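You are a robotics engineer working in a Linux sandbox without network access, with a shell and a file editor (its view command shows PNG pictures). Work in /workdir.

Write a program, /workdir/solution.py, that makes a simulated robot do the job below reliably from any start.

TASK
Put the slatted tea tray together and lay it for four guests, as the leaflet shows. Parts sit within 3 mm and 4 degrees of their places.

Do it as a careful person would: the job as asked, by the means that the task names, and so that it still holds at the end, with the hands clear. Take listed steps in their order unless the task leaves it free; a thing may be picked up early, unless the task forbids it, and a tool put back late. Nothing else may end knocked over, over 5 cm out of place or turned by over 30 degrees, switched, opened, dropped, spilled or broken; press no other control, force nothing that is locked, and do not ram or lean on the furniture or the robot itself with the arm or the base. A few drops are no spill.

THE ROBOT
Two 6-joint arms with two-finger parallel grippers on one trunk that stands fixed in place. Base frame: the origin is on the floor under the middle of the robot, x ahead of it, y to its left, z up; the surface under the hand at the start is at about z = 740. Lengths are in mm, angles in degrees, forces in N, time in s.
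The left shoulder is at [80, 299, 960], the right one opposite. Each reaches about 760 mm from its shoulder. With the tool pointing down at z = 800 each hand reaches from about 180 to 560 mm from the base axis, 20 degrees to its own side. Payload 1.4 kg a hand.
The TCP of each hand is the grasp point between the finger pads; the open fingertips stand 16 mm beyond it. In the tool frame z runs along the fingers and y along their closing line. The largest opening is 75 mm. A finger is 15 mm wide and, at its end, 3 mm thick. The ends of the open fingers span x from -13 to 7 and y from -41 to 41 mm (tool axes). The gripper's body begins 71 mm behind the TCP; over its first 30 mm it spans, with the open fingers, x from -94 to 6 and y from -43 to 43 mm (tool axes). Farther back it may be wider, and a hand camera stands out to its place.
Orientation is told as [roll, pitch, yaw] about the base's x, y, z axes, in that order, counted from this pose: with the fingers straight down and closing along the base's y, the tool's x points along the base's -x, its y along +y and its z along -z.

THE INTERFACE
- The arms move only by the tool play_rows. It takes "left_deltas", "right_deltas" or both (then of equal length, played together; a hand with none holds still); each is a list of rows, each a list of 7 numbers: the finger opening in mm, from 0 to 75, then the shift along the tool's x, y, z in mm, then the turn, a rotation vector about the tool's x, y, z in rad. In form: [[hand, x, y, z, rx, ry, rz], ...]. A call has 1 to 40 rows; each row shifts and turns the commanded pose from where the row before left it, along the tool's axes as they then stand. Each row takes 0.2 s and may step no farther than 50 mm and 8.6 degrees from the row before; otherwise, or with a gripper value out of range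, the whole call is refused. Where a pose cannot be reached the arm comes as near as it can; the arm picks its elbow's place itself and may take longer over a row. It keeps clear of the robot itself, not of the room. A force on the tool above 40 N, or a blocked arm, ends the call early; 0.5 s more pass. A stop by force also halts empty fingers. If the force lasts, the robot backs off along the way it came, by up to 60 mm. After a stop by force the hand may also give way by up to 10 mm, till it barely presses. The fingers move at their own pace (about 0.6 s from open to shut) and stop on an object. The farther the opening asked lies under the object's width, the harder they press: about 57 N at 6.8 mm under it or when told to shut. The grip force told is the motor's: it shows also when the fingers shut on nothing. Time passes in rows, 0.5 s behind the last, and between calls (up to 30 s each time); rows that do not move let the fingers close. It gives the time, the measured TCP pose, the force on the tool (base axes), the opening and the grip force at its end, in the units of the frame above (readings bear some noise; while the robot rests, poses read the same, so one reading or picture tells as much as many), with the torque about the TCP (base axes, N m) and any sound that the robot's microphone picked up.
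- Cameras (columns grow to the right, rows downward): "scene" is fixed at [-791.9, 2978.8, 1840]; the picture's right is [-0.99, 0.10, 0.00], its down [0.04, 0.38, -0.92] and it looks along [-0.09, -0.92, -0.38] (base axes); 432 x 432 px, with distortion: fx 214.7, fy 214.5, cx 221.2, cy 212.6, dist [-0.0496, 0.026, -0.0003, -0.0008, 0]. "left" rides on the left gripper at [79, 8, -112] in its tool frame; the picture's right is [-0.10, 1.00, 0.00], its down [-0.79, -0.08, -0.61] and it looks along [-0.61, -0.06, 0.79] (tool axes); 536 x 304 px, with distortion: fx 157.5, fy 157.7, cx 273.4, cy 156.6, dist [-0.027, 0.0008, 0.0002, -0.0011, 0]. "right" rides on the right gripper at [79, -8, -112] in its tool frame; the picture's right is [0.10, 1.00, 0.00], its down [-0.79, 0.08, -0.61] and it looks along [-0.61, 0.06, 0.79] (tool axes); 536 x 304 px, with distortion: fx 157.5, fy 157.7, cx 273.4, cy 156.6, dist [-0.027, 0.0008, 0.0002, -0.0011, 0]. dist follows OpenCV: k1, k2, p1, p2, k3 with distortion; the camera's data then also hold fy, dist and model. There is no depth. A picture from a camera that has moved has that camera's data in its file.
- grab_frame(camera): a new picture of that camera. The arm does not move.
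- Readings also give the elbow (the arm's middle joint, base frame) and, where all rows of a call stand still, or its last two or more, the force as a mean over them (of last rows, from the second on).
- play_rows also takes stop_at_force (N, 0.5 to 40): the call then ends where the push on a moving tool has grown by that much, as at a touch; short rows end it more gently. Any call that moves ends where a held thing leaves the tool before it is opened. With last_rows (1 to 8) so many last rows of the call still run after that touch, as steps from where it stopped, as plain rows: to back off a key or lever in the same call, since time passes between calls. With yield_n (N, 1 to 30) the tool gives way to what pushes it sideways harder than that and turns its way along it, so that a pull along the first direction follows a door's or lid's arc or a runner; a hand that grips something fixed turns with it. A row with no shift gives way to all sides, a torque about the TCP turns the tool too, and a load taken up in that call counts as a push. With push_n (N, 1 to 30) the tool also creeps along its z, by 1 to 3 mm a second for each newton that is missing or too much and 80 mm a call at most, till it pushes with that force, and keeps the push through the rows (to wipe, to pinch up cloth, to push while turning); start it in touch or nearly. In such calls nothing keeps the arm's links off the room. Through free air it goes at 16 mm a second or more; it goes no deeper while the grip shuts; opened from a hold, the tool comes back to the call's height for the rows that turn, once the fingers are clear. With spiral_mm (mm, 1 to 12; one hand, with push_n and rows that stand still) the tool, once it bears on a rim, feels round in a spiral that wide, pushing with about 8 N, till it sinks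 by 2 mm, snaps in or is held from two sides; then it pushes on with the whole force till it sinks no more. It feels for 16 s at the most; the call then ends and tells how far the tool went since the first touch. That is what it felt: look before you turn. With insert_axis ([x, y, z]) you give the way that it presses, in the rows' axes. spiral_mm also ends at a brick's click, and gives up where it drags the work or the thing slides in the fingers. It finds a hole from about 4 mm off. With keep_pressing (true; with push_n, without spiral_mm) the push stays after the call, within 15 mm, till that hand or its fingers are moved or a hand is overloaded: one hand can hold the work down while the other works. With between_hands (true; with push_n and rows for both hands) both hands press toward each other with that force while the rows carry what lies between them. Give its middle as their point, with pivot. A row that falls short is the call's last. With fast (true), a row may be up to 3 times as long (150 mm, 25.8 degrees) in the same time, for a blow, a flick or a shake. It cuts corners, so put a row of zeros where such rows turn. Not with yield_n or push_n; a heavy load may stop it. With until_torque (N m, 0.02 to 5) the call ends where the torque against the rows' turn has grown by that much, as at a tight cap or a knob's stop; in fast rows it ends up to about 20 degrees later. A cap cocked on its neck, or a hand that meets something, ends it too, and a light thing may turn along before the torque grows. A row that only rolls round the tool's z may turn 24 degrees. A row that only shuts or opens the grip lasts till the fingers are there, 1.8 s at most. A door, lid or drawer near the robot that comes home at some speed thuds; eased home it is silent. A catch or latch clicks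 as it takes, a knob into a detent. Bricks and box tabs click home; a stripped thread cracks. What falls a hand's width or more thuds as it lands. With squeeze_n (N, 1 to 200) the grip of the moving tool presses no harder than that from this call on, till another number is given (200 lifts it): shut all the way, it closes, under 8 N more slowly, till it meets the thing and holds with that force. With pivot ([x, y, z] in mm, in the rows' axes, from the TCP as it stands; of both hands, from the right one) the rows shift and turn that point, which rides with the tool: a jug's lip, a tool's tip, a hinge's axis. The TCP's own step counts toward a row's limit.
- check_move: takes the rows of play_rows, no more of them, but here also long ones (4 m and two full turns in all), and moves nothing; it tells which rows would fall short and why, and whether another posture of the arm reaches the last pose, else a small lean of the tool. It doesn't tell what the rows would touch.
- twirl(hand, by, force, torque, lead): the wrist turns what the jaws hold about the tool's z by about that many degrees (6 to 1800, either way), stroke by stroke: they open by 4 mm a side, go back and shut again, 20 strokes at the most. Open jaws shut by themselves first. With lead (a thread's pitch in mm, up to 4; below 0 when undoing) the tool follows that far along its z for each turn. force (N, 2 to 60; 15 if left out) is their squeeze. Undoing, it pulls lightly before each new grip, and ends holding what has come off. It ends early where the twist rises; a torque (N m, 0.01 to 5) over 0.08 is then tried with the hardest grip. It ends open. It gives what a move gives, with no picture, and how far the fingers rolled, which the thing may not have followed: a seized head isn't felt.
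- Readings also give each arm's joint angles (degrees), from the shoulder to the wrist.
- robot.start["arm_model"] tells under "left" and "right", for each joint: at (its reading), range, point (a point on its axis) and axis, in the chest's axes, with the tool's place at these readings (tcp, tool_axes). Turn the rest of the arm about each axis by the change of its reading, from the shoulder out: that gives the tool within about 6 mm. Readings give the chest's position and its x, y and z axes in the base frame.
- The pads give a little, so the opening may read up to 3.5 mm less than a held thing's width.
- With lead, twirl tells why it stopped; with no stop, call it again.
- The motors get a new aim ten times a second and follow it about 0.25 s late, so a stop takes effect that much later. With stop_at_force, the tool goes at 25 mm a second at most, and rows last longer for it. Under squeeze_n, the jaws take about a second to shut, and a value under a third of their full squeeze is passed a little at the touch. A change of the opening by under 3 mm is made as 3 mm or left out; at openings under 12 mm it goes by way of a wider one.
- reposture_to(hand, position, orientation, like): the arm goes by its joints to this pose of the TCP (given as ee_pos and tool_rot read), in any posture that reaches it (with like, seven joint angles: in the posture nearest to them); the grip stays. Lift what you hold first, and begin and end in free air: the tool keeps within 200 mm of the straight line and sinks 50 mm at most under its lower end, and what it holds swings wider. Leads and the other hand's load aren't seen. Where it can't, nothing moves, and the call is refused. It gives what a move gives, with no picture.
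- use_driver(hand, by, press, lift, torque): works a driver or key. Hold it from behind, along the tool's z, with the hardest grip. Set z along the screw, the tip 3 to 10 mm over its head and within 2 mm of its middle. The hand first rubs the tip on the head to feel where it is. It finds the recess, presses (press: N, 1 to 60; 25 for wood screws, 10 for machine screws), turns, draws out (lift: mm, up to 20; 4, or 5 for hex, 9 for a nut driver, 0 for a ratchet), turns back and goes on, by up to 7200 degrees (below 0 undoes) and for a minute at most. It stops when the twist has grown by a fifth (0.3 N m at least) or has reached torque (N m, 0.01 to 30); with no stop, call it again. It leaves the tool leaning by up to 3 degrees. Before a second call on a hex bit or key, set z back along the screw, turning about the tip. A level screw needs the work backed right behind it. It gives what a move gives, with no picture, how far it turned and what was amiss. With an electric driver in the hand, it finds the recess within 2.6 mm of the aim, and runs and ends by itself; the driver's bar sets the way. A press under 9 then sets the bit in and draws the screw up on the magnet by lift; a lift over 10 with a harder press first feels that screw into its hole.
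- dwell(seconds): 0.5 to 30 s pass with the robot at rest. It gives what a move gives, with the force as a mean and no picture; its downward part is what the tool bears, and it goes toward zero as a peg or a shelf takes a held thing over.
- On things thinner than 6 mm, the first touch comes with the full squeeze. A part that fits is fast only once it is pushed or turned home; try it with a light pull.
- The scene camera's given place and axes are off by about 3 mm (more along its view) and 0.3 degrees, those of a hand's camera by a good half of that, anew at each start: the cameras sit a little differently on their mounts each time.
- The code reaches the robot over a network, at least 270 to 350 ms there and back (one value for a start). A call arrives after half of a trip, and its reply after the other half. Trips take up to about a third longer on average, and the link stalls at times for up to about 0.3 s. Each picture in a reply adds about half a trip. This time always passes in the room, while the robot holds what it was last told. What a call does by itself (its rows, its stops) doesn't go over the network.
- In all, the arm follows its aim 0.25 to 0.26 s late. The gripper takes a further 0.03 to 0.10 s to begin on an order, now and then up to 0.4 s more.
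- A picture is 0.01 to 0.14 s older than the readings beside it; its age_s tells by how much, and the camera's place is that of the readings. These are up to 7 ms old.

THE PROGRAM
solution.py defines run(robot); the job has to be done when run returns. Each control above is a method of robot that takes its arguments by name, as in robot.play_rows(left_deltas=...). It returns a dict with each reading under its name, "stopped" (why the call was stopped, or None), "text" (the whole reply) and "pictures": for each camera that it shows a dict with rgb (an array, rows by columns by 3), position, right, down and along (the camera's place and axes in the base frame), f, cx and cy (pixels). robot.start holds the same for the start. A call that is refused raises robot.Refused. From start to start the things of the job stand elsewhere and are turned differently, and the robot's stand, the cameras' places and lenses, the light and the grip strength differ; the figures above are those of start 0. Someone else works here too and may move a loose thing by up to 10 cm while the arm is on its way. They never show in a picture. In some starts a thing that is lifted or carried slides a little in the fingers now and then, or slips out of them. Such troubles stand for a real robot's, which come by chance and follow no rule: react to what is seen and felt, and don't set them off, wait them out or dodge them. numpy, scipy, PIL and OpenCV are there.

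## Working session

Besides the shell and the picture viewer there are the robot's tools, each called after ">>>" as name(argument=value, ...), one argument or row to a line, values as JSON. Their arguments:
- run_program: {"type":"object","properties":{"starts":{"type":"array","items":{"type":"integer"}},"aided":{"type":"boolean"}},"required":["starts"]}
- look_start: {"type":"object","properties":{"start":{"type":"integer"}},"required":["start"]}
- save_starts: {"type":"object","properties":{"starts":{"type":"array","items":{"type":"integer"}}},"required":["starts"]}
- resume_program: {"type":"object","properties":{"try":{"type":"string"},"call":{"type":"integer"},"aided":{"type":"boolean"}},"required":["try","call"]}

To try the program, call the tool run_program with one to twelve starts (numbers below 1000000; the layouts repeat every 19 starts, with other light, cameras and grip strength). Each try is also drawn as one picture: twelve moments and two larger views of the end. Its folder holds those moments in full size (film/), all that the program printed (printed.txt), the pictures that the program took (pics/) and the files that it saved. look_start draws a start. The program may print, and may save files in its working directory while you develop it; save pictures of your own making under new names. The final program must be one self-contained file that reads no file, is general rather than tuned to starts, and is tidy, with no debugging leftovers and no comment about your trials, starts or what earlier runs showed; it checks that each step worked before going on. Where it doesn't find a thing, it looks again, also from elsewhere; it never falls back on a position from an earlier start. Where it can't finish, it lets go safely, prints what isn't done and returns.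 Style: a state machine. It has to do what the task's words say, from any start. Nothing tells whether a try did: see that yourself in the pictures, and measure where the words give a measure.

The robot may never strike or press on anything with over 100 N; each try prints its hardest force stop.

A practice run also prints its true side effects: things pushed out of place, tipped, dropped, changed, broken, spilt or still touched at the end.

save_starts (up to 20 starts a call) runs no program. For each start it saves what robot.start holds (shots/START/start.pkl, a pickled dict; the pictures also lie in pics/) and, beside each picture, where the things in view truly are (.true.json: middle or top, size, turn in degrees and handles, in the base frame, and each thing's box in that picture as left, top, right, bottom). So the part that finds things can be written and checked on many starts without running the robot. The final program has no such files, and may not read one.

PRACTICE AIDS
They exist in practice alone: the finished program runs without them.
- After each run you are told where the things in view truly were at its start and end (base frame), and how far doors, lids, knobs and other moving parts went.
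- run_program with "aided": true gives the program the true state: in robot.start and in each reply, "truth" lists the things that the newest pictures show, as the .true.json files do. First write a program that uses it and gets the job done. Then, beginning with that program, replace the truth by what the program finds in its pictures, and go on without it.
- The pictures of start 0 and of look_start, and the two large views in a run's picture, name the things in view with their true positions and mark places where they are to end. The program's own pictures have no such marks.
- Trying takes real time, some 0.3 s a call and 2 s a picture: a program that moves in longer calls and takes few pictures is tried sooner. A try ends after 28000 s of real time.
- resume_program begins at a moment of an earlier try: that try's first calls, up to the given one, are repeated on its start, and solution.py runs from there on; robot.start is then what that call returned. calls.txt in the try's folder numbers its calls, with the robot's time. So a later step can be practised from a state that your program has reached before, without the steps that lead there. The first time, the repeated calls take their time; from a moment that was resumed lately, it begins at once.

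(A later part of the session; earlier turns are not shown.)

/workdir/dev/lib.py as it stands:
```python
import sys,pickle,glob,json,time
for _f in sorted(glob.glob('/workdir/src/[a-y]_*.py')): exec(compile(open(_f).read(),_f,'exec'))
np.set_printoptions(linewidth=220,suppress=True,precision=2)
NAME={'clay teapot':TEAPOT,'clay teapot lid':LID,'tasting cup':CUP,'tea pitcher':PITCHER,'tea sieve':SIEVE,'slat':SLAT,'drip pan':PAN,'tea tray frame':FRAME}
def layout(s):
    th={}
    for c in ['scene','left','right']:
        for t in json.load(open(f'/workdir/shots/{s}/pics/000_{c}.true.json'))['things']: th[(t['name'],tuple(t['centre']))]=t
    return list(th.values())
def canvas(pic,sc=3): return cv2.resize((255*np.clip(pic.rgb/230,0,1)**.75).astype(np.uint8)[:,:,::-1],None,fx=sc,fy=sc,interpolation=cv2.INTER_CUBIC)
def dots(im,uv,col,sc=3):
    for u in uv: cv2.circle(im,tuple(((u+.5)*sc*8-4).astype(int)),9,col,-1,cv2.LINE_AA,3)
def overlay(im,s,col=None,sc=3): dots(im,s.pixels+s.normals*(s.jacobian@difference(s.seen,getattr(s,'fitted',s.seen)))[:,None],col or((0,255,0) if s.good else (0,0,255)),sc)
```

```bash
cd /workdir; cat src/d_arm.py src/e_world.py
```

```text
# -------------------------------------------------------------------------------------------------------------- arms

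UPPER_ARM, FOREARM, WRIST, ELBOW_BEND = 264.0, 252.24, 74.2, 13.72
TOOL, DOWN = np.array([44.0, 0.0, 166.1]), np.diag([-1.0, 1.0, -1.0])
LOWEST, HIGHEST = np.array([-148, -88, 2, -88, 2, -118.0]), np.array([173, 118, 175, 88, 178, 118.0])
WIDE_OPEN = 75.0
FRICTION = np.array([0.25, 0.75, 0.4, 0.35, 0.35, 0.4])

# Spread of an arm's errors: joint offsets, sag, slack in the gears, the tool's offset, and what wanders with the posture.
ARM_ERRORS = np.r_[[1.2] * 6, [0.4] * 3, [0.15] * 6, [5] * 3, [3] * 3, [1.5] * 3, [0.4] * 3]
OFFSET, WANDER = slice(15, 21), slice(21, 27)


class Trouble(Exception):
    """A step did not go as planned."""


def from_reading(position, angles):
    return pose(position, Rotation.from_euler("xyz", angles, degrees=True).as_matrix() @ DOWN)


class Hand:
    """One arm. Its pose is where the tool truly is, as far as the pictures have told."""

    def __init__(self, robot, side):
        self.robot, self.side, self.sign = robot, side, 1 if side == "left" else -1
        self.shoulder = np.array([60.0, 300.0 * self.sign, 960.0])
        self.gripper, self.wood = Gripper(self.sign), WOOD
        self.errors, self.slack, self.travelled = np.zeros(len(ARM_ERRORS)), np.zeros(6), 0.0
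        self.bias, self.friction = np.zeros(6), FRICTION.copy()
        self.read(robot.start)
        self.aim, self.command, self.opening = self.forward(self.q), self.q, WIDE_OPEN
        shot = robot.start["pictures"][side]
        axes = Rotation.from_matrix(np.c_[shot["right"], shot["down"], shot["along"]]).as_matrix()
        self.mount = inverse(self.forward(self.q)) @ pose(shot["position"], axes)
        self.mount_doubt = np.diag([2.0, 2.0, 2.0, 0.1, 0.1, 0.1]) ** 2

    # ---- kinematics

    def forward(self, q):
        q, s = np.moveaxis(np.asarray(q, float), -1, 0), self.sign
        a, b = np.radians(q[1]), np.radians(q[1] + q[2] - ELBOW_BEND)
        swing = turn(2, -s * q[0])
        pitch = swing @ turn(1, q[1] + q[2] + q[3] - 180)
        R = pitch @ turn(0, s * (q[4] - 90)) @ turn(2, s * q[5]) @ DOWN
        out, up = 20 + UPPER_ARM * np.sin(a) + FOREARM * np.sin(b), UPPER_ARM * np.cos(a) + FOREARM * np.cos(b)
        wrist = self.shoulder + swing[..., 0] * out[..., None] + UP * up[..., None] - WRIST * pitch[..., 2]
        return pose(wrist + R @ TOOL, R)

    def backward(self, T):
        """Joint angles for a pose, or for the nearest one if it is too far, and their margin to the arm's limits."""
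        s, R = self.sign, T[..., :3, :3]
        W = T[..., :3, 3] - R @ TOOL - self.shoulder
        swing = np.degrees(np.arctan2(W[..., 1], W[..., 0]))
        M = turn(2, -swing) @ R @ DOWN
        pitch, roll = np.arctan2(M[..., 0, 2], M[..., 2, 2]), -np.arcsin(np.clip(M[..., 1, 2], -1, 1))
        out, up = length(W[..., :2]) + WRIST * np.sin(pitch) - 20, W[..., 2] + WRIST * np.cos(pitch)
        span = np.hypot(out, up)
        bend = np.arccos(np.clip((span ** 2 - UPPER_ARM ** 2 - FOREARM ** 2) / (2 * UPPER_ARM * FOREARM), -1, 0.99))
        lift = np.arctan2(out, up) - np.arctan2(FOREARM * np.sin(bend), UPPER_ARM + FOREARM * np.cos(bend))
        lift, bend, pitch, roll, spin = np.degrees([lift, bend, pitch, roll, np.arctan2(M[..., 1, 0], M[..., 1, 1])])
        q = np.stack([-s * swing, lift, bend + ELBOW_BEND, pitch + 180 - lift - bend - ELBOW_BEND, 90 + s * roll, s * spin], -1)
        limits = np.minimum(q - LOWEST, HIGHEST - q).min(-1)
        return q, np.minimum(np.minimum(UPPER_ARM + FOREARM - span, limits), (length(W[..., :2]) - 90) / 3)

    def joint_errors(self, q):
        """How the true joint angles differ from the read ones, per unit of each error."""
        hand = -0.4 * np.sin(np.radians(q[..., 1] + q[..., 2] + q[..., 3] - 180))
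        elbow = hand + np.sin(np.radians(q[..., 1] + q[..., 2] - ELBOW_BEND))
        load = np.stack([elbow + 1.5 * np.sin(np.radians(q[..., 1])) - 1.5, elbow - 1, hand], -1)
        table = np.zeros(q.shape + (15,))
        table[..., :6], table[..., 9:] = np.eye(6), np.diag(self.slack)
        table[..., [1, 2, 3], [6, 7, 8]] = load
        return table

    def offset(self):
        return nudge(self.errors[OFFSET] + self.errors[WANDER])

    def pose_at(self, q):
        return self.forward(q + self.joint_errors(q) @ self.errors[:15]) @ self.offset()

    def joints_for(self, T):
        """The readings at which the tool truly has this pose, and the margin to the arm's limits."""
        true, margin = self.backward(T @ inverse(self.offset()))
        q = true - self.joint_errors(true) @ self.errors[:15]
        q = true - self.joint_errors(q) @ self.errors[:15]
        return q, np.minimum(margin, self.backward(self.forward(q))[1])

    @property
    def pose(self):
        return self.pose_at(self.q)

    @property
    def camera(self):
        return self.pose @ self.mount

    def sensitivity(self):
        """How the tool moves, in its own axes, per unit of each error."""
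        here = self.pose
        joints = np.array([difference(here, T) for T in self.pose_at(self.q + 0.01 * np.eye(6))]).T * 100
        return np.hstack([joints @ self.joint_errors(self.q), np.eye(6), np.eye(6)])

    # ---- motion

    def read(self, reply):
        self.q = self.backward(from_reading(reply[self.side + "_ee_pos"], reply[self.side + "_tool_rot"]))[0]
        self.width, self.force = reply[self.side + "_grip_width"], np.array(reply[self.side + "_force"])

    def passed(self, waypoints):
        """Follow the slack in the gears along the joint angles that the arm went through."""
        for step in np.diff(waypoints, axis=0):
            self.slack = np.clip(self.slack + step / 0.15, -1, 1)
            self.travelled += length(step)

    def anchor(self):
        """Make the commanded pose known again by sending the arm to the pose that it reads."""
        T, before = self.forward(self.q), self.q
        position, angles = T[:3, 3].round(1), Rotation.from_matrix(T[:3, :3] @ DOWN).as_euler("xyz", degrees=True).round(1)
        try:
            self.read(self.robot.reposture_to(hand=self.side, position=position.tolist(), orientation=angles.tolist(),
                                              like=np.insert(self.q, 2, 0).tolist()))
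        except self.robot.Refused:
            pass
        self.aim, self.command = from_reading(position, angles), before
        self.passed([before, self.q])

    def rows(self, commands):
        """Rows that lead through joint commands, rounded as the robot rounds them."""
        for T in self.forward(commands):
            step = difference(self.aim, T)
            for left in range(int(max(length(step[:3]) / 45, length(step[3:]) / 8)) + 1, 0, -1):
                step = difference(self.aim, T) / left
                shift, twist = step[:3].round(1), np.radians(step[3:]).round(3)
                self.aim = self.aim @ nudge(np.r_[shift, np.degrees(twist)])
                yield [float(self.opening), *shift.tolist(), *twist.tolist()]

    def play(self, commands, **options):
        """Play joint commands; a stop loses the commanded pose."""
        rows = list(self.rows(commands))
        self.command = commands[-1]
        for first in range(0, len(rows), 40):
            try:
                reply = self.robot.play_rows(**{self.side + "_deltas": rows[first:first + 40]}, **options)
                self.read(reply)
                stopped = reply["stopped"]
            except self.robot.Refused as refusal:
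                stopped = refusal
            if stopped:
                self.anchor()
                raise Trouble(f"the {self.side} arm was stopped: {stopped}")

    def follow(self, waypoints, speed=150.0, learn=True):
        """Go through joint readings, leading each joint by what it lags behind in its direction of travel."""
        way = np.vstack([self.q, waypoints])
        poses = self.forward(way)
        steps = np.array([difference(a, b) for a, b in zip(poses, poses[1:])])
        time = np.r_[0, np.cumsum(np.maximum(length(steps[:, :3]) / speed, length(steps[:, 3:]) / min(speed / 4, 30)) + 1e-6)]
        ticks = np.linspace(0, time[-1], int(time[-1] / 0.2) + 2)
        way = np.stack([np.interp(ticks, time, joint) for joint in way.T], -1)
        commands, direction, mark, lag = [], np.zeros(6), way[0], self.q - self.command
        for q in way[1:]:
            moving = np.abs(q - mark) > 0.05
            direction, mark = np.where(moving, np.sign(q - mark), direction), np.where(moving, q, mark)
            lag = np.where(direction == 0, lag, self.bias - direction * self.friction)
            commands.append(q - lag)
        self.play(commands + commands[-1:])
        self.passed([*way[:-1], self.q])
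        if learn:
            surprise = (self.q - way[-1]).clip(-1, 1) * (direction != 0)
            self.bias += np.where(np.abs(way - way[0]).max(0) > 5, 0.5, 0.4) * surprise
            self.friction = (self.friction - 0.2 * surprise * direction).clip(0.4 * FRICTION, 1.8 * FRICTION)

    def shift(self, T, speed=50.0, learn=True):
        """Move the tool straight to a pose near by."""
        here = self.pose
        step = difference(here, T)
        self.follow([self.joints_for(here @ nudge(step * share))[0] for share in (0.25, 0.5, 0.75, 1)], speed, learn)

    def rise(self, height, speed=70.0):
        self.shift(raised(self.pose, height), speed)

    def fingers(self, opening, **options):
        self.opening = opening
        self.play([self.command] * 3, **options)

    def picture(self, shot=None):
        """Take a picture; while the fingers are wide open, their outline tells where the camera sits."""
        picture = Picture(shot or self.robot.grab_frame(camera=self.side)["pictures"][self.side], self.wood)
        self.wood = picture.wood
        if self.width > WIDE_OPEN - 0.7 and self.mount_doubt[0, 0] > 0.015:
            guess = inverse(self.mount)
            sighting, = align(picture, [(self.gripper, guess)], self.mount_doubt + np.diag([1, 1, 1, 0, 0, 0]))
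            if sighting.agreement > 0.6:
                doubt = np.linalg.inv(sighting.information) + np.diag([0.2, 0.2, 0.2, 0.1, 0.1, 0.1]) ** 2
                gain = self.mount_doubt @ np.linalg.inv(self.mount_doubt + doubt)
                self.mount = inverse(guess @ nudge(gain @ difference(guess, sighting.fitted)))
                self.mount_doubt -= gain @ self.mount_doubt
        picture.mask(self.gripper, self.width, self.mount)
        return picture


# ------------------------------------------------------------------------------------------------------------- world

SEATED = np.array([0, 0, 0.2, 0.15, 0.15, 0])
LOOSE = np.array([6, 6, 2.5, 4, 4, 6.0])
LEAFLET_HEIGHT, LEAFLET_SLOPE = 270.0, 2.0
MAP_CORNER, MAP_SIZE, CELL = np.array([0.0, -1100.0]), np.array([1100, 2200]), 10


def cells_under(points, size):
    return tuple(np.moveaxis(((points[..., :2] - MAP_CORNER) / size).astype(int).clip(0, MAP_SIZE // size - 1), -1, 0))


def carry_over(T):
    """Turns a small motion of a frame into that of a frame which sits at T in it."""
    back = T[:3, :3].T
    return np.block([[back, -np.radians(back @ np.cross(np.eye(3), T[:3, 3]))], [np.zeros((3, 3)), back]])


class Part:
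    """A part lies on the table (no parent), sits on another part, or is in a hand."""

    def __init__(self, shape, slot):
        self.shape, self.slot = shape, slot
        self.parent, self.local = None, None
        self.hits = self.misses = 0
        self.in_view = self.covered = False

    @property
    def pose(self):
        return self.local if self.parent is None else self.parent.pose @ self.local

    @property
    def resting(self):
        """The pose, upright unless the part clearly leans."""
        return upright(self.pose) if lean(self.pose) < 6 else self.pose

    @property
    def lost(self):
        return self.local is None or self.misses > 0


class World:
    """A Kalman filter over the arms' errors and the parts' poses, and a map of where the table is bare."""

    def __init__(self, hands):
        n = len(ARM_ERRORS)
        self.hands = hands
        for i, hand in enumerate(hands):
            hand.slot, hand.parent = slice(n * i, n * i + n), None
        shapes = [shape for shape in SHAPES for _ in range(shape.count)]
        self.parts = [Part(shape, slice(2 * n + 6 * i, 2 * n + 6 * i + 6)) for i, shape in enumerate(shapes)]
        self.covariance = np.diag(np.r_[ARM_ERRORS, ARM_ERRORS, np.zeros(6 * len(shapes))] ** 2)
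        self.frame = self.parts[0]
        cells = (np.moveaxis(np.indices(MAP_SIZE // CELL), 0, -1) + 0.5) * CELL + MAP_CORNER
        self.cells = np.dstack([cells, np.full(cells.shape[:2], TABLE)])
        self.bare, self.white = np.zeros((2, *cells.shape[:2]), int)
        self.occupied = np.zeros(cells.shape[:2], bool)

    def of(self, shape):
        return [part for part in self.parts if part.shape is shape]

    def known(self):
        return [part for part in self.parts if part.local is not None]

    # ---- the filter

    def motion(self, thing):
        """How a part or a hand moves, in its own axes, per unit of the filter's state."""
        J = np.zeros((6, len(self.covariance)))
        if isinstance(thing, Hand):
            J[:, thing.slot] = thing.sensitivity()
        elif thing is not None:
            J = carry_over(thing.local) @ self.motion(thing.parent)
            J[:, thing.slot] += np.eye(6)
        return J

    def relative_motion(self, parts, hand):
        back, own = inverse(hand.pose), self.motion(hand)
        return np.vstack([self.motion(part) - carry_over(back @ part.pose) @ own for part in parts])

    def blur(self, part, spread):
        """Add doubt to a part's pose: in its own axes or, while it is held, in those of the tool."""
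        A = carry_over(part.local if isinstance(part.parent, Hand) else np.eye(4)) * spread
        self.covariance[part.slot, part.slot] += A @ A.T

    def forget(self, part, axes, spread):
        rows = np.arange(part.slot.start, part.slot.stop)[axes]
        self.covariance[rows, :] = self.covariance[:, rows] = 0
        self.covariance[rows, rows] = np.square(spread)

    def attach(self, part, parent):
        """Let a part move with another parent from now on."""
        local = part.pose if parent is None else inverse(parent.pose) @ part.pose
        change = np.eye(len(self.covariance))
        change[part.slot] = self.motion(part) - carry_over(local) @ self.motion(parent)
        self.covariance = change @ self.covariance @ change.T
        part.parent, part.local = parent, local

    def seat(self, part, height):
        """Take it that a part stands upright at this height over its parent."""
        part.local = flat(*part.local[:2, 3], height, heading(part.local))
        self.forget(part, [2, 3, 4], SEATED[2:5])

    def drop(self, part):
        """Take it that a part has fallen, and lies somewhere under where it was."""
        part.parent, part.local, part.misses = None, flat(*part.pose[:2, 3], TABLE, heading(part.pose)), 1
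        self.forget(part, np.arange(6), SEATED + (15, 15, 0, 0, 0, 10))

    def age(self, hand):
        """An arm's wandering error fades and renews itself as the arm moves."""
        if hand.travelled:
            kept, rows = np.exp(-0.03 - hand.travelled / 40), np.arange(hand.slot.start, hand.slot.stop)[WANDER]
            self.covariance[rows, :] *= kept
            self.covariance[:, rows] *= kept
            self.covariance[rows, rows] += (1 - kept ** 2) * ARM_ERRORS[WANDER] ** 2
            hand.errors[WANDER] *= kept
            hand.travelled = 0.0

    def absorb(self, hand, pairs):
        """Update the filter by sightings of parts."""
        parts, n = [part for part, _ in pairs], 6 * len(pairs)
        information, pull = np.zeros((n, n)), np.zeros(n)
        for i, (part, s) in enumerate(pairs):
            ray, own = np.r_[s.eye, 0, 0, 0], slice(6 * i, 6 * i + 6)
            bias = np.diag(np.r_[[length(s.eye) / 900] * 3, [min(1.0, 20 / max(part.shape.half))] * 3] ** 2)
            damping = np.linalg.inv(np.eye(6) + s.information @ (bias + np.outer(ray, ray) * part.shape.scale_doubt ** 2))
            information[own, own], pull[own] = damping @ s.information, damping @ s.pull
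        x = np.zeros(len(self.covariance))
        for _ in range(3):
            A, back = self.relative_motion(parts, hand), inverse(hand.camera)
            miss = np.concatenate([difference(s.seen, back @ part.pose) for part, s in pairs])
            gain = self.covariance @ A.T @ np.linalg.inv(np.eye(n) + information @ A @ self.covariance @ A.T)
            step = gain @ (pull + information @ (A @ x - miss)) - x
            x += step
            for other in self.hands:
                other.errors += step[other.slot]
            for part in self.known():
                part.local = part.local @ nudge(step[part.slot])
        self.covariance -= gain @ information @ A @ self.covariance
        self.covariance = (self.covariance + self.covariance.T) / 2

    # ---- looking

    def look(self, hand, shot=None):
        """Take a picture, follow the known parts in it, and search it for the lost ones."""
        picture = hand.picture(shot)
        self.age(hand)
        for part in self.known():
            part.in_view = False
            self.blur(part, (0.3, 0.1, 0.3, 0.25, 0.5, 0.25) if part.parent is hand else (0.04, 0.04, 0, 0, 0, 0.03))
        self.track(hand, picture)
        for shapes in ((SLAT, PAN, FRAME), (TEAPOT, PITCHER, SIEVE, CUP, LID)):
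            self.search(hand, picture, shapes)
        self.map_table(hand, picture)
        return picture

    def scene(self, hand, but=()):
        back = inverse(hand.camera)
        return [(part.shape, back @ part.pose) for part in self.known() if part not in but and not part.lost]

    def fit(self, hand, picture, parts, extra=0.0):
        A, back = self.relative_motion(parts, hand), inverse(hand.camera)
        covariance = A @ self.covariance @ A.T + np.diag(np.resize(SEATED * 2 + 0.25 + extra, len(A)) ** 2)
        return align(picture, [(part.shape, back @ part.pose) for part in parts], covariance, self.scene(hand, parts))

    def track(self, hand, picture):
        back = inverse(hand.camera)
        middles = {part: (back @ part.pose)[:3, 3] for part in self.known() if not part.covered}
        parts = [part for part, at in middles.items() if length(at) < 330 + 5 * max(part.shape.half) and length(at) < 750
                 and at[2] > 0.3 * length(at) - max(part.shape.half)]
        if not parts:
            return
        pairs = list(zip(parts, self.fit(hand, picture, parts)))
        good = [(part, s) for part, s in pairs if s.good and (not part.lost or s.share > 0.3)]
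        if good:
            self.absorb(hand, good)
        for part, s in pairs:
            if (part, s) not in good and s.amount > 10 and s.share > 0.25:
                wide, = self.fit(hand, picture, [part], LOOSE)
                if wide.good and wide.support > 0.5 and wide.agreement > 0.7 and (wide.share > 0.45 or part.parent is hand):
                    self.blur(part, LOOSE)
                    self.absorb(hand, [(part, wide)])
                    good.append((part, wide))
                elif part.parent is hand and s.agreement > 0.7:
                    self.absorb(hand, [(part, s)])
                    good.append((part, s))
                elif s.share > 0.4 and s.amount > 14 and part.parent is not hand and s.eye[2] > 0.3 * length(s.eye):
                    part.misses += 1
        for part, s in good:
            part.hits, part.misses, part.in_view, part.sighting = part.hits + 1, 0, True, s

    def pick_likeliest(self, hand, picture, part, options):
        """Give a held part the pose, among some in the tool's axes, that the picture bears out best."""
        spread = np.diag(LOOSE / 2) ** 2
        tries = [align(picture, [(part.shape, inverse(hand.mount) @ option)], spread, self.scene(hand, [part]))[0] for option in options]
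        part.local = options[np.argmax([s.agreement + 0.3 * s.support for s in tries])]

    def expected(self, hand, picture):
        """For each colour, the pixels that the parts which are not lost account for."""
        masks = {colour: np.zeros_like(picture.blind) for colour in picture.colours}
        for shape, seen in self.scene(hand):
            if shape is FRAME:
                solid = np.vstack([rectangle(*FRAME.half, z, DARK, 0, 20)[:, POINT] for z in (0, FRAME.height)])
            else:
                solid = np.vstack([shape.skin[::7], shape.skin[::7] * (1, 1, 0)])
            for colour, mask in masks.items():
                if colour in (COLOUR[shape.contrast], "wood") or shape is SLAT:
                    picture.paint(mask, apply(seen, solid), int(shape is not SLAT or colour in ("yellow", "wood")))
        return {colour: cv2.dilate(mask, np.ones((7, 7), np.uint8)) > 0 for colour, mask in masks.items()}

    def guesses(self, hand, picture, shape, patches):
        """Poses at which a shape might make the patches of its colour; an oblong's y axis points away from the robot."""
        camera = hand.camera
        _, labels, stats, _ = cv2.connectedComponentsWithStats(patches)
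        for label in np.flatnonzero(stats[1:, cv2.CC_STAT_AREA] > 25) + 1:
            patch = (labels == label).astype(np.uint8)
            rays = picture.rays(cv2.findContours(patch, cv2.RETR_EXTERNAL, cv2.CHAIN_APPROX_NONE)[0][0][:, 0]) @ camera[:3, :3].T
            if rays[:, 2].max() > -0.2:
                continue
            for level in self.levels(shape, camera[:3, 3], rays.mean(0)):
                ground = camera[:3, 3] + rays * (level + shape.waist - camera[2, 3]) / rays[:, 2:]
                (x, y), sides, angle = cv2.minAreaRect(ground[:, :2].astype(np.float32))
                short, long = np.array(sorted(sides)) / 2 / sorted(shape.half)
                if not (0.45 < long < 2.6 and 0.5 < short < 2.0) or length(np.array([x, y]) - camera[:2, 3]) > 620:
                    continue
                if shape.period == 180:
                    yaws = [(angle + 90 * ((sides[0] > sides[1]) != (shape.half[0] > shape.half[1]))) % 180 - 180]
                else:
                    yaws = np.arange(0, 360, 30) if shape.period else [0.0]
                    depth = cv2.distanceTransform(np.pad(patch, 1), cv2.DIST_L2, 5)[1:-1, 1:-1]
                    ray = camera[:3, :3] @ picture.rays(np.argwhere(depth > 0.8 * depth.max()).mean(0)[None, ::-1])[0]
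                    x, y, _ = camera[:3, 3] + ray * (level + shape.waist - camera[2, 3]) / ray[2]
                yield [flat(x, y, level, yaw) for yaw in yaws]

    def levels(self, shape, eye, ray):
        """The heights at which a part seen along this ray may stand."""
        if shape is not FRAME and self.frame.local is not None:
            spot = apply(inverse(self.frame.pose), (eye + ray * (TABLE + FRAME.height + shape.waist - eye[2]) / ray[2])[None])[0]
            if (np.abs(spot[:2]) < np.array(FRAME.half) + 10).all():
                return TABLE, TABLE + FRAME.floor + 1, TABLE + FRAME.ledge_top, TABLE + FRAME.height
        return TABLE,

    def search(self, hand, picture, shapes):
        shapes = [shape for shape in shapes if any(part.lost and part.parent is not hand for part in self.of(shape))]
        if not shapes:
            return
        expected, back, others, found = self.expected(hand, picture), inverse(hand.camera), self.scene(hand), []
        own = self.motion(hand)
        for shape in shapes:
            colour = COLOUR[shape.contrast]
            patches = (picture.colours[colour] & ~expected[colour] & (picture.blind == 0)).astype(np.uint8)
            patches = cv2.morphologyEx(cv2.morphologyEx(patches, cv2.MORPH_CLOSE, np.ones((2, 2))), cv2.MORPH_OPEN, np.ones((3, 3)))
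            for guesses in self.guesses(hand, picture, shape, patches):
                A = carry_over(inverse(hand.pose) @ guesses[0]) @ own
                doubt = np.sqrt(np.diag(A @ self.covariance @ A.T)).clip(0, 15)
                spread = np.diag(np.r_[9, 9, doubt[2] + 0.5, doubt[3:5] + 0.3, 4 if shape.period == 180 else 12] ** 2)
                tries = [align(picture, [(shape, back @ guess)], spread, others)[0] for guess in guesses]
                s = max(tries, key=lambda s: s.agreement * s.amount ** 0.1)
                if s.good and s.share > 0.55 and s.agreement > 0.72 and s.inside > 0.55 and s.outside < 0.35:
                    found.append((s, guesses[0][2, 3]))
        pairs = []
        for s, level in sorted(found, key=lambda f: -f[0].agreement):
            at = hand.camera @ s.fitted
            gaps = {part: length(part.pose[:2, 3] - at[:2, 3]) for part in self.known()}
            free = [part for part in self.of(s.shape) if part.lost and part.parent is not hand]
            if not free or any(gap < 25 and not part.lost and part.shape.period != 180 or gap < 20 and not part.lost
                               and part.shape is s.shape for part, gap in gaps.items()):
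                continue
            part = min(free, key=lambda p: gaps.get(p, 150))
            part.parent, part.local = None, flat(*at[:2, 3], level, heading(at))
            self.forget(part, np.arange(6), SEATED + (60, 60, 0, 0, 0, 15) if level == TABLE else LOOSE * (10, 10, 2, 1, 1, 2))
            part.hits, part.misses, part.in_view, part.sighting = 1, 0, True, s
            pairs.append((part, s))
        if pairs:
            self.absorb(hand, pairs)

    def map_table(self, hand, picture):
        """Count, for each cell of the table, how often it showed bare wood or something white and unknown."""
        for part in self.known():
            if part.in_view and part.hits > 1 and part.parent is None:
                self.occupied[cells_under(apply(part.pose, part.shape.skin[::9]), CELL)] = True
        if sum(part.in_view for part in self.known()) < 3:
            return
        Q = apply(inverse(hand.camera), self.cells.reshape(-1, 3))
        pixels = picture.project(Q)
        clear = picture.shows(Q) & (length(Q) < min(800, 3.3 * (hand.camera[2, 3] - TABLE)))
        clear &= ~picture.lookup(self.expected(hand, picture)["wood"], pixels)
        wood = cv2.erode(cv2.medianBlur(picture.colours["wood"].astype(np.uint8), 5), np.ones((3, 3))) > 0
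        self.bare += (clear & picture.lookup(wood, pixels)).reshape(self.bare.shape)
        self.white += (clear & picture.lookup(picture.colours["grey"] & (picture.light > 1.2), pixels)).reshape(self.bare.shape)

    def leaflet(self):
        """How high the leaflet may stand over each cell: it is white, stands behind the frame and leans back."""
        spots = apply(inverse(self.frame.pose), self.cells) if self.frame.local is not None else 0 * self.cells
        white = cv2.morphologyEx(((spots[..., 1] > 200) & (self.white > self.bare)).astype(np.uint8), cv2.MORPH_OPEN, np.ones((3, 3)))
        white = cv2.morphologyEx(white, cv2.MORPH_CLOSE, np.ones((7, 7)))
        near = (white > 0) & (np.abs(spots[..., 0]) < 350)
        if not near.any():
            return white * np.float32(LEAFLET_HEIGHT)
        depths = [spots @ turn(2, angle)[:, 1] for angle in range(-30, 31, 2)]
        depth = max((depth - depth[near].min() for depth in depths), key=lambda depth: np.exp(-depth[near] / 20).sum())
        rise = np.where(depth > -15, LEAFLET_SLOPE * (depth + 18), np.inf)
        return (cv2.dilate(white, np.ones((3, 3))) * np.minimum(rise, LEAFLET_HEIGHT)).astype(np.float32)

    def work_area(self):
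        """The cells of bare table among the places where parts have been seen."""
        hull = np.zeros(self.bare.shape, np.uint8)
        cv2.fillConvexPoly(hull, cv2.convexHull(np.argwhere(self.occupied)[:, ::-1].astype(np.int32)), 1)
        bare = cv2.morphologyEx(((self.bare > self.white) | self.occupied).astype(np.uint8), cv2.MORPH_CLOSE, np.ones((3, 3)))
        return (cv2.dilate(hull, np.ones((11, 11))) & bare) > 0
```

```bash
cd /workdir; cat src/f_planner.py src/z_dev.py dev/runlib.py dev/res.py
```

```text
# ----------------------------------------------------------------------------------------------------------- planner

GRID = 2
FINGERTIP = 16.0
TILTS = (-30, -20, -10, 0, 10, 20, 30, 38, 45, 50, 54, 58, 61)
ALL_ROUND = np.arange(0, 360, 15)
STAGING_COST = 30.0
TRUNK = ((160, 400, 885), (120, 380, 1030))
GRIPPER_BODY = np.array([(x, y, -71.0) for x in (-94, 6) for y in (-43, 43)])


class Grips:
    """A family of ways to hold a shape, as tool poses in its axes; those of one kind differ only by its symmetry.

    The pads touch the shape at the height `contact`, `depth` above the fingertips. Lifted by `entry` they are clear of it.
    With a skew (twist, roll, shift) the hand comes in at another pose, and the part gives way as the fingers close.
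    """

    def __init__(self, shape, width, opening, contact, depth, squeeze, headings, offsets=(0,), skews=((0, 0, 0),),
                 tilts=TILTS, cost=0.0):
        self.width, self.opening, self.release, self.squeeze = width, opening, width + (2 if shape is SLAT else 9), squeeze
        self.entry, self.least_cost = shape.height - contact + depth + 7, cost
        yaw, tilt, offset, skew = (grid.ravel() for grid in np.meshgrid(headings, tilts, offsets, range(len(skews))))
        twist, roll, shift = np.array(skews, float)[skew].T
        dip = np.maximum(0, depth * np.cos(np.radians(tilt)) + 5.5 * np.abs(np.sin(np.radians(tilt))) - depth)
        spot = flat(0, 0, contact + dip, yaw) @ flat(offset, 0, 0)
        tool = pose(R=turn(1, -tilt) @ DOWN) @ flat(0, 0, depth - FINGERTIP)
        held, approach = spot @ tool, spot @ flat(0, shift, 0, twist) @ pose(R=turn(0, roll)) @ tool
        closed, wide = (np.vstack([Gripper(sign).cloud(gap) for sign in (-1, 1)]) for gap in (width + 9, opening))
        tips = apply(approach, wide[wide[:, 2] > 10])[..., 2].min(1)
        approach = raised(approach, np.where(roll != 0, 0.3 - tips, 0))

        def clear(T, cloud, lifts):
            points = np.vstack([apply(raised(T, lift), cloud) for lift in lifts])
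            return shape.distance(points[points[:, 2] < shape.height + 3]).min(initial=9) > 2

        fits = np.array([clear(a, closed, (0, 12, 24)) and clear(b, wide, (0, 12, 24)) for a, b in zip(held, approach)])
        self.held, self.approach = held[fits], approach[fits]
        self.cost = (cost + 0.35 * np.abs(tilt) + 0.008 * tilt ** 2 + 0.2 * np.abs(offset) + 0.2 * np.maximum(offset, 0)
                     + 0.5 * np.abs(twist) + 0.3 * np.abs(shift))[fits]
        kinds = np.c_[yaw % (shape.period or 1), tilt, offset][fits]
        _, self.samples, self.kind = np.unique(kinds, axis=0, return_index=True, return_inverse=True)

    def best_of_kind(self, costs):
        best = np.full(len(self.samples), np.inf)
        np.minimum.at(best, self.kind, costs)
        return best[self.kind]


def either_way(*angles):
    return sorted({(base + sign * angle) % 360 for base in (0, 180) for sign in (-1, 1) for angle in angles})


# The first family of each shape is the one to set it in its place with; the others only fetch it from an awkward spot.
GRIPS = {
    PAN: [Grips(PAN, 6, 30, 17, 8, 45, (0, 180), (-16, 0))],
    SLAT: [Grips(SLAT, 30, 46, 10, 6, 40, (90, 270), (-60, -30, 0, 25, 50)),
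           Grips(SLAT, 30, 46, 10, 6, 40, (90, 270), (-45, 0, 45), [(0, r, s * r) for r in (-10, 10) for s in (0, -0.45)],
                 (-20, 0, 20), 25),
           Grips(SLAT, 30, 62, 10, 6, 40, (90, 270), (-62, -30, 0), [(t, 0, 0) for t in (-30, -15, 15, 30)], TILTS[3:11], 20)],
    TEAPOT: [Grips(TEAPOT, 57, 75, 20, 10, 25, either_way(0, 15, 30, 40, 48, 55, 62)),
             Grips(TEAPOT, 42, 58, 52, 7, 30, ALL_ROUND, tilts=TILTS[3:], cost=15),
             Grips(TEAPOT, 7.5, 36, 36, 12, 45, (0, 180), (-46,), [(t, 0, 0) for t in (-20, -10, 0, 10, 20)], TILTS[3:], 20)],
    PITCHER: [Grips(PITCHER, 56, 75, 22, 10, 25, ALL_ROUND[np.abs(wrap(ALL_ROUND, 180)) < 65])],
    SIEVE: [Grips(SIEVE, 58, 75, 24.5, 8, 15, ALL_ROUND)],
    LID: [Grips(LID, 12, 34, 23.5, 6, 18, ALL_ROUND)],
    CUP: [Grips(CUP, 47.5, 75, 30.5, 11, 16, ALL_ROUND),
          Grips(CUP, 47.5, 75, 30.5, 7, 16, ALL_ROUND, tilts=TILTS[8:], cost=10)]}


def sole(shape):
    """A sparse grid over the shape's footprint."""
    return np.unique(((shape.skin / 8).round() * 8).clip(shape.skin.min(0), shape.skin.max(0)) * (1, 1, 0), axis=0)


def symmetries(shape):
    return flat(0, 0, 0, np.arange(0, 360, shape.period or 10))


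def grown(heights, margin):
    return cv2.dilate(heights, cv2.getStructuringElement(cv2.MORPH_ELLIPSE, (2 * margin // GRID + 1,) * 2))


def trunk_margin(hand, q):
    """How far the gripper stays out of the zone in which the robot guards its trunk."""
    x, y, z = np.moveaxis(apply(hand.forward(q), GRIPPER_BODY), -1, 0)
    return np.maximum.reduce([x - 177, np.abs(y) - 420, z - 897]).min(-1)


class Plan(NamedTuple):
    """How to take a part and, unless it can go straight to its place, the spot on the table to leave it at."""
    cost: float = np.inf
    hand: Hand = None
    grips: Grips = None
    grip: int = 0
    spot: np.ndarray = None


def cheapest(*plans):
    return min(plans, key=lambda plan: plan.cost)


class Planner:
    """Chooses grips and routes over a height map of the table, from which the part in question is left out."""

    def __init__(self, world, part=None):
        self.world, self.part = world, part
        parts, trunk = np.full((2, *MAP_SIZE // GRID), TABLE, np.float32)
        for other in world.known():
            if other is not part and (part is None or other.parent is not part) and not isinstance(other.parent, Hand):
                skin = apply(other.pose, other.shape.skin)
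                np.maximum.at(parts, cells_under(skin, GRID), skin[:, 2])
        for x, y, z in TRUNK:
            rows, columns = cells_under(np.array([(x, -y), (x, y)]), GRID)
            trunk[:rows[0], columns[0]:columns[1]] = z
        leaflet = cv2.resize(world.leaflet(), parts.shape[::-1], interpolation=cv2.INTER_NEAREST) + TABLE
        self.tops = {margin: np.maximum(leaflet, grown(np.maximum(parts, trunk), margin)) for margin in (0, 4, 10, 20)}
        self.tops["passing"] = np.maximum.reduce([grown(parts, 20) + 18, grown(trunk, 8), leaflet])
        self.tops["tall"] = cv2.dilate(np.maximum(trunk, leaflet), np.ones((31, 31))) + 10

    def depths(self, points, *margins):
        """How deep the points reach under the things on the table, when these are grown by each margin."""
        cells = cells_under(points, GRID)
        return [(self.tops[margin][cells] - points[..., 2]).max(-1) for margin in margins]

    def reach_costs(self, hand, tools):
        """How near each pose takes the arm to the ends of its joints, or to where the robot guards its trunk."""
        q, margin = hand.joints_for(tools)
        margin = np.minimum(margin, hand.joints_for(raised(tools, GRIPS[self.part.shape][0].entry + 15))[1] + 1)
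        margin = np.minimum(margin, trunk_margin(hand, q))
        return np.where(margin > 3, 0.6 * np.maximum(0, 22 - margin) + 3 * np.maximum(0, 8 - margin), np.inf)

    def costs(self, hand, tools, opening):
        """What speaks against each tool pose: the arm's limits, and things close to the gripper."""
        costs = self.reach_costs(hand, tools)
        near = np.flatnonzero(costs < np.inf)
        cloud = hand.gripper.cloud(opening)
        tips, body = (apply(tools[near], cloud[which]) for which in (cloud[:, 2] > -12, cloud[:, 2] <= -12))
        if self.part.shape is SLAT and opening < GRIPS[SLAT][0].opening:
            tips[..., 2] += 10
        (touch, close, loose), (hit, beside) = self.depths(tips, 0, 4, 10), self.depths(body, 10, 20)
        costs[near] += np.where((touch > 0) | (hit > -4), np.inf,
                                25 * (close > 0) + 6 * (loose > 0) + 2 * np.maximum(0, hit + 12) + 5 * (beside > -10))
        return costs

    def pick_opening(self, grips):
        in_pocket = self.part.shape is SLAT and TABLE + FRAME.ledge_top - 8 < self.part.pose[2, 3] < TABLE + FRAME.height - 3
        return grips.release + 1 if in_pocket else grips.opening

    def pick_costs(self, hand, grips, at, opening):
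        costs = self.costs(hand, at @ grips.approach, opening) + grips.cost
        if grips.least_cost:
            swung = apply(at @ grips.approach @ inverse(grips.held), sole(self.part.shape)) * (1, 1, 0) + at[2, 3] * UP
            costs += 40 * (self.depths(swung, 4)[0] > 3)
        return costs

    def place_costs(self, hand, grips, at):
        """For each grip, the cost of the best way to set the part down at a pose with it."""
        return grips.best_of_kind(self.costs(hand, at @ grips.held, grips.release))

    def plan(self, target, banned=()):
        families, hands, best = GRIPS[self.part.shape], self.world.hands, Plan()
        main = families[0]
        places = {hand: self.place_costs(hand, main, target) + main.cost + 60 * (lean(main.held) < 149) for hand in hands}
        onward = min((costs + main.cost).min() for costs in places.values())
        for grips in families:
            if grips.least_cost + STAGING_COST * (grips is not main) > best.cost:
                continue
            picks = {hand: self.pick_costs(hand, grips, self.part.resting, self.pick_opening(grips)) for hand in hands}
            for hand, family, grip in banned:
                picks[hand][grip if family is grips else []] += 60
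            for hand in hands if grips is main else ():
                costs = picks[hand] + places[hand]
                best = cheapest(best, Plan(costs.min(), hand, grips, costs.argmin()))
            for hand in hands:
                if picks[hand].min() + STAGING_COST + onward < best.cost:
                    best = cheapest(best, self.staging(hand, grips, picks[hand], places))
        return best

    def free_spots(self):
        """Poses at which the part would stand on bare table, well clear of the others."""
        shape, world = self.part.shape, self.world
        x, y, z = world.cells[::3, ::3][world.work_area()[::3, ::3]].T
        spots = flat(x[:, None], y[:, None], z[:, None], np.arange(0, shape.period or 1, 30)).reshape(-1, 4, 4)
        footprint = apply(spots, sole(shape)[::1 + len(sole(shape)) // 100])
        return spots[(self.depths(footprint, 20)[0] < 1) & world.work_area()[cells_under(footprint, CELL)].all(-1)]

    def staging(self, hand, grips, picks, places):
        """The best plan that leaves the part on the table, from where some hand can take it on to the target."""
        main, spots, best = GRIPS[self.part.shape][0], self.free_spots(), Plan()
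        if not len(spots):
            return best
        rough, onward = np.full((2, len(spots)), np.inf)
        for k in np.argsort(picks)[:6]:
            tools = spots[:, None] @ grips.held[grips.kind == grips.kind[k]][::1 if self.part.shape.period else 3]
            rough = np.minimum(rough, picks[k] + self.reach_costs(hand, tools).min(1))
        for other, costs in places.items():
            costs = costs + main.cost
            for k in np.argsort(costs + 0.01 * np.cos(np.arange(len(costs))))[:6]:
                onward = np.minimum(onward, costs[k] + self.reach_costs(other, spots @ main.held[k]))
        haul = 0.03 * length(spots[:, :2, 3] - self.part.pose[:2, 3])
        rough += onward + haul + STAGING_COST
        for tried, i in enumerate(np.argsort(rough)[:200]):
            if rough[i] >= best.cost or tried > 30 and best.cost < np.inf:
                break
            there = picks + self.place_costs(hand, grips, spots[i])
            rest = min((self.pick_costs(other, main, spots[i], main.opening) + costs).min() for other, costs in places.items())
            best = cheapest(best, Plan(there.min() + rest + haul[i] + STAGING_COST, hand, grips, there.argmin(), spots[i]))
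        return best

    def turn_for(self, hand, target, opening):
        """The turn of the held part, among those that look alike, with which it is best set down; None if there is none."""
        turns = symmetries(self.part.shape)
        tools = target @ turns @ inverse(self.part.local)
        costs = self.costs(hand, tools, opening) + 0.02 * np.abs(hand.joints_for(tools)[0][:, 5])
        return turns[costs.argmin()] if costs.min() < np.inf else None

    def viewpoint(self, hand, point, height, spin=0.0):
        """The tool pose from which the camera best sees a point from about this height; None if there is none."""
        towards = np.degrees(np.arctan2(*(point - hand.shoulder)[1::-1]))
        tilt, swerve, rise = (grid.ravel() for grid in np.meshgrid(np.arange(-20, 51, 10), (-30, 0, 30), (0, 40, 80)))
        R = turn(2, towards + spin + swerve) @ turn(1, -tilt) @ DOWN
        ray = R @ unit(np.array([-0.3, 0, 1]))
        tools = pose(point + ray * ((height + rise) / ray[:, 2])[:, None] - R @ hand.mount[:3, 3], R)
        clear = self.depths(apply(tools, hand.gripper.cloud(WIDE_OPEN)), 20)[0] < -20
        costs = np.where(clear & (hand.joints_for(tools)[1] > 6), np.abs(tilt) + np.abs(swerve) + 0.5 * rise, np.inf)
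        return tools[costs.argmin()] if costs.min() < np.inf else None

    def route(self, hand, target):
        """Joint readings that lead to a tool pose: up, across as low as is safe, and down."""
        def joints(T):
            return hand.joints_for(T)[0].clip(LOWEST + 2, HIGHEST - 2)

        points = hand.gripper.cloud(hand.opening or hand.width)
        if self.part is not None and self.part.parent is hand:
            points = np.vstack([points, apply(self.part.local, sole(self.part.shape))])
        end, distance, best = joints(target), length(target[:3, 3] - hand.pose[:3, 3]), (np.inf, None)
        share = np.linspace(0, 1, 3 + int(np.abs(end - hand.q).max() / 1.5 + distance / 20))
        direct = hand.pose_at(hand.q + share[:, None] * (end - hand.q))
        inward = unit((hand.shoulder - direct[:, :3, 3]) * (1, 1, 0)) * np.sin(np.pi * share)[:, None] ** 0.7
        for bow, bearing in ((0, 0), (50, 0), (50, 180), (60, 90), (60, 270), (110, 0), (110, 180), (130, 90), (130, 270)):
            if 0.5 * bow >= best[0]:
                break
            base, lift = pose(bow * inward @ turn(2, bearing)) @ direct, np.zeros(len(share))
            for _ in range(5):
                way = joints(raised(base, lift))
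                lacking, near = self.depths(apply(hand.pose_at(way), points), "passing", "tall")
                lacking = np.maximum(lacking, 20.0 * (trunk_margin(hand, way) < 1))
                if lacking.max() < 3:
                    break
                lift = np.maximum(lift, lift + lacking)
                lift = np.minimum(np.maximum.accumulate(lift), np.maximum.accumulate(lift[::-1])[::-1])
            cost = lift.max() + 0.5 * bow + 150 * (near > 0).mean()
            if lacking.max() < 10 and cost < best[0]:
                up, down = (joints(raised(base[i], lift[i] * np.linspace(0, 1, 5))) for i in (0, -1))
                best = cost, np.vstack([up[1:], way, down[::-1]])
        if best[1] is None:
            raise Trouble("there is no clear way")
        return best[1]


# ---- dev hooks
import pickle, time as _time, traceback
np.set_printoptions(linewidth=220, suppress=True, precision=1)
_NAME={'clay teapot':TEAPOT,'clay teapot lid':LID,'tasting cup':CUP,'tea pitcher':PITCHER,'tea sieve':SIEVE,'slat':SLAT,'drip pan':PAN,'tea tray frame':FRAME}
class _Rec:
    def __init__(s,robot): s.r=robot;s.Refused=robot.Refused;s.start=robot.start;s.log=[];s.n=0;s.truth=robot.start.get('truth');s.t=0
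    def __getattr__(s,name):
        def call(**k):
            try: o=getattr(s.r,name)(**k)
            except s.Refused as e: s.log.append((name,k,str(e)));print('   REFUSED',name,e);raise
            s.n+=1;s.t=o.get('time',s.t)
            if name=='grab_frame': s.truth=o.get('truth')
            s.log.append((name,k,{a:({c:{x:y for x,y in p.items() if x!='rgb'} for c,p in b.items()} if a=='pictures' else b) for a,b in o.items()}))
            extra=[l for l in o['text'].split('\n') if not l.startswith(('time','left_','right_','chest')) and 'joints allow' not in l] if name!='grab_frame' else []
            if extra: print('   TEXT',s.n,extra)
            return o
        return call
def _truth_of(rec,part,ref=None):
    ts=[t for t in rec.truth or [] if _NAME.get(t['name']) is part.shape]
    if not ts or part.local is None: return None
    t=min(ts,key=lambda t:length(np.array(t['centre'][:2])-part.pose[:2,3]))
    return t if length(np.array(t['centre'][:2])-part.pose[:2,3])<35 else None
def _rel(rec,job):
    p,st=job.part,job.stop
    if p is None or st is None or p.local is None: return ''
    off=inverse(st.pose)@p.pose;s=''
    if length(off[:2,3])<30:
        s=f" est {off[:3,3]} yaw {wrap(heading(off),p.shape.period or 1e-9):.1f} lean {lean(off):.1f}"
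        t,b=_truth_of(rec,p),st.base and _truth_of(rec,st.base)
        if t and b:
            by=b['yaw']+(180 if st.base.shape is FRAME and abs(wrap(b['yaw']-heading(st.base.pose)))>90 else 0)
            o=inverse(flat(*b['centre'][:2],b['centre'][2]-st.base.shape.height/2,by)@st.place)@flat(*t['centre'][:2],t['centre'][2]-p.shape.height/2,t['yaw'])
            s+=f" TRUE {o[:3,3]} yaw {wrap(heading(o),p.shape.period or 1e-9):.1f} tilt {t.get('tilt')}"
    if job.hand and job.grip is not None and p.parent is not job.hand:
        if job._state in('reach','grasp'): s+=f" grasp {difference(job.hand.pose,job.grasp_pose())}"
    if p.parent is job.hand: s+=f" inhand {difference(job.grips.held[job.grip],inverse(p.local))}"
    if job._state in('reach','grasp','recover','search','check') and (t:=_truth_of(rec,p)): s+=f" T{t['centre']} {t['yaw']} {t['tilt']}"
    return s
def run(robot):
    rec=_Rec(robot);job=Job(rec);job._state='';looks=[];look=job.world.look
    def logged(hand,shot=None):
        t0=_time.time();pic=look(hand,shot);W=job.world;p=job.part
        looks.append(dict(n=0 if shot else rec.n,side=hand.side,state=job._state,cam=hand.camera,mount=hand.mount,width=hand.width,truth=rec.truth,parts=[(q.shape.name,q.pose,q.in_view,q.lost) for q in W.known()]))
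        sg=getattr(p,'sighting',None)
        print(f"   {looks[-1]['n']:4d} {hand.side[0]} see {sum(q.in_view for q in W.parts):2d}{'F' if W.frame.in_view else ' '}",'' if p is None else f"{'P%.2f'%sg.agreement if p.in_view else '--'}",[q.shape.name for q in W.known() if q.lost] or '',_rel(rec,job))
        return pic
    job.world.look=logged
    for name in 'survey choose search reach grasp carry put_aside set_down let_go check inspect finish recover give_up feel_in'.split():
        def wrapped(f=getattr(job,name),name=name):
            job._state=name;info=''
            if name=='reach':
                G=job.grips.held[job.grip];info=f"{job.goal.name} {job.hand.side} fam {GRIPS[job.part.shape].index(job.grips)} at {job.part.pose[:3,3]} tilt {180-lean(G):.0f} to {job.stop.name} {job.stop.pose[:2,3]}"
            if name in('carry','check'): info=f'width {job.hand.width}'
            if name not in('choose','let_go'): print(f'{rec.t:6.0f}s {name} {info}')
            return f()
        wrapped.__name__=name;setattr(job,name,wrapped)
    if 'DEV' in globals(): DEV(job,rec)
    try: job.run()
    except Exception: print(traceback.format_exc())
    finally:
        pickle.dump(dict(log=rec.log,looks=looks,start={k:v for k,v in robot.start.items() if k!='pictures'},bare=job.world.bare,white=job.world.white),open('log.pkl','wb'))
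        print('SUMMARY',f'troubles {job.troubles}',[(g.name,g.tries) for g in job.goals if g.tries!=1],'undone',[g.name for g in job.goals if not g.done])
from lib import *
from PIL import Image
class Run:
    def __init__(s,name):
        s.dir=f'/workdir/runs/{name}';s.L=pickle.load(open(s.dir+'/log.pkl','rb'));s.looks={l['n']:l for l in s.L['looks'] if l['n']}
        files=sorted([f for f in glob.glob(s.dir+'/pics/*.png') if '/000_' not in f],key=lambda f:int(f.split('/')[-1].split('_')[0]));s.file=dict(zip(sorted(s.looks),files))
        if len(files)!=len(s.looks): print('COUNT',len(files),len(s.looks))
        s.calls=[c for c in s.L['log'] if isinstance(c[2],dict)]
    def pic(s,n):
        l=s.looks[n];side=l['side'];shot=dict(s.calls[n-1][2]['pictures'][side]);shot['rgb']=np.array(Image.open(s.file[n]).convert('RGB'))
        p=Picture(shot,WOOD);p.mask(Gripper(1 if side=='left' else -1),l['width'],l['mount']);return p
    def parts(s,n):
        by={x.name:x for x in SHAPES};return [(by[a],T,v,lost) for a,T,v,lost in s.looks[n]['parts']]
    def draw(s,n,sc=3,crop=None,mark=True):
        p=s.pic(n);im=canvas(p,sc);back=inverse(s.looks[n]['cam']);P=s.parts(n)
        for i,(sh,T,v,lost) in enumerate(P if mark else []):
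            g=Sighting(sh,back@T);g.trace(p,[(a,inverse(back@b)) for j,(a,b,_,l) in enumerate(P) if j!=i and not l]);dots(im,g.pixels,(0,255,0) if v else (0,0,255) if lost else (255,128,0),sc)
        if crop: im=im[crop[1]*sc:crop[3]*sc,crop[0]*sc:crop[2]*sc]
        return np.ascontiguousarray(im[::-1,::-1])
def sheet(ims,cols,name='v/a.png'):
    while len(ims)%cols: ims.append(np.zeros_like(ims[0]))
    cv2.imwrite('/workdir/'+name,np.vstack([np.hstack(ims[i:i+cols]) for i in range(0,len(ims),cols)]))
if __name__=='__main__':
    R=Run(sys.argv[1]);mode=sys.argv[2];ns=[int(a) for a in sys.argv[3:]]
    ims=[R.draw(n,*((6,(213,90,333,200)) if mode[0]=='c' else (3,(150,50,400,250)) if mode[0]=='m' else (2,None) if mode[0]=='s' else (3,None)),mark=not mode.endswith('-')) for n in ns]
    for im,n in zip(ims,ns): cv2.putText(im,str(n),(5,20),0,.7,(0,255,255),2)
    sheet(ims,min(len(ims),2) if mode[0] in 'cms' else 1)
def DEV(job,rec):
    # resume after the slats
    def survey():
        for hand in job.hands: hand.anchor();hand.fingers(75);hand.rise(60)
        for hand in job.hands: job.sweep(hand,480,(-40,-5,30,65))
        job.goals[0].done=True;job.world.of(PAN)[0].local=job.goals[0].place;job.world.of(PAN)[0].parent=job.world.frame;job.world.of(PAN)[0].covered=True
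        return job.choose
    job.survey=survey
```

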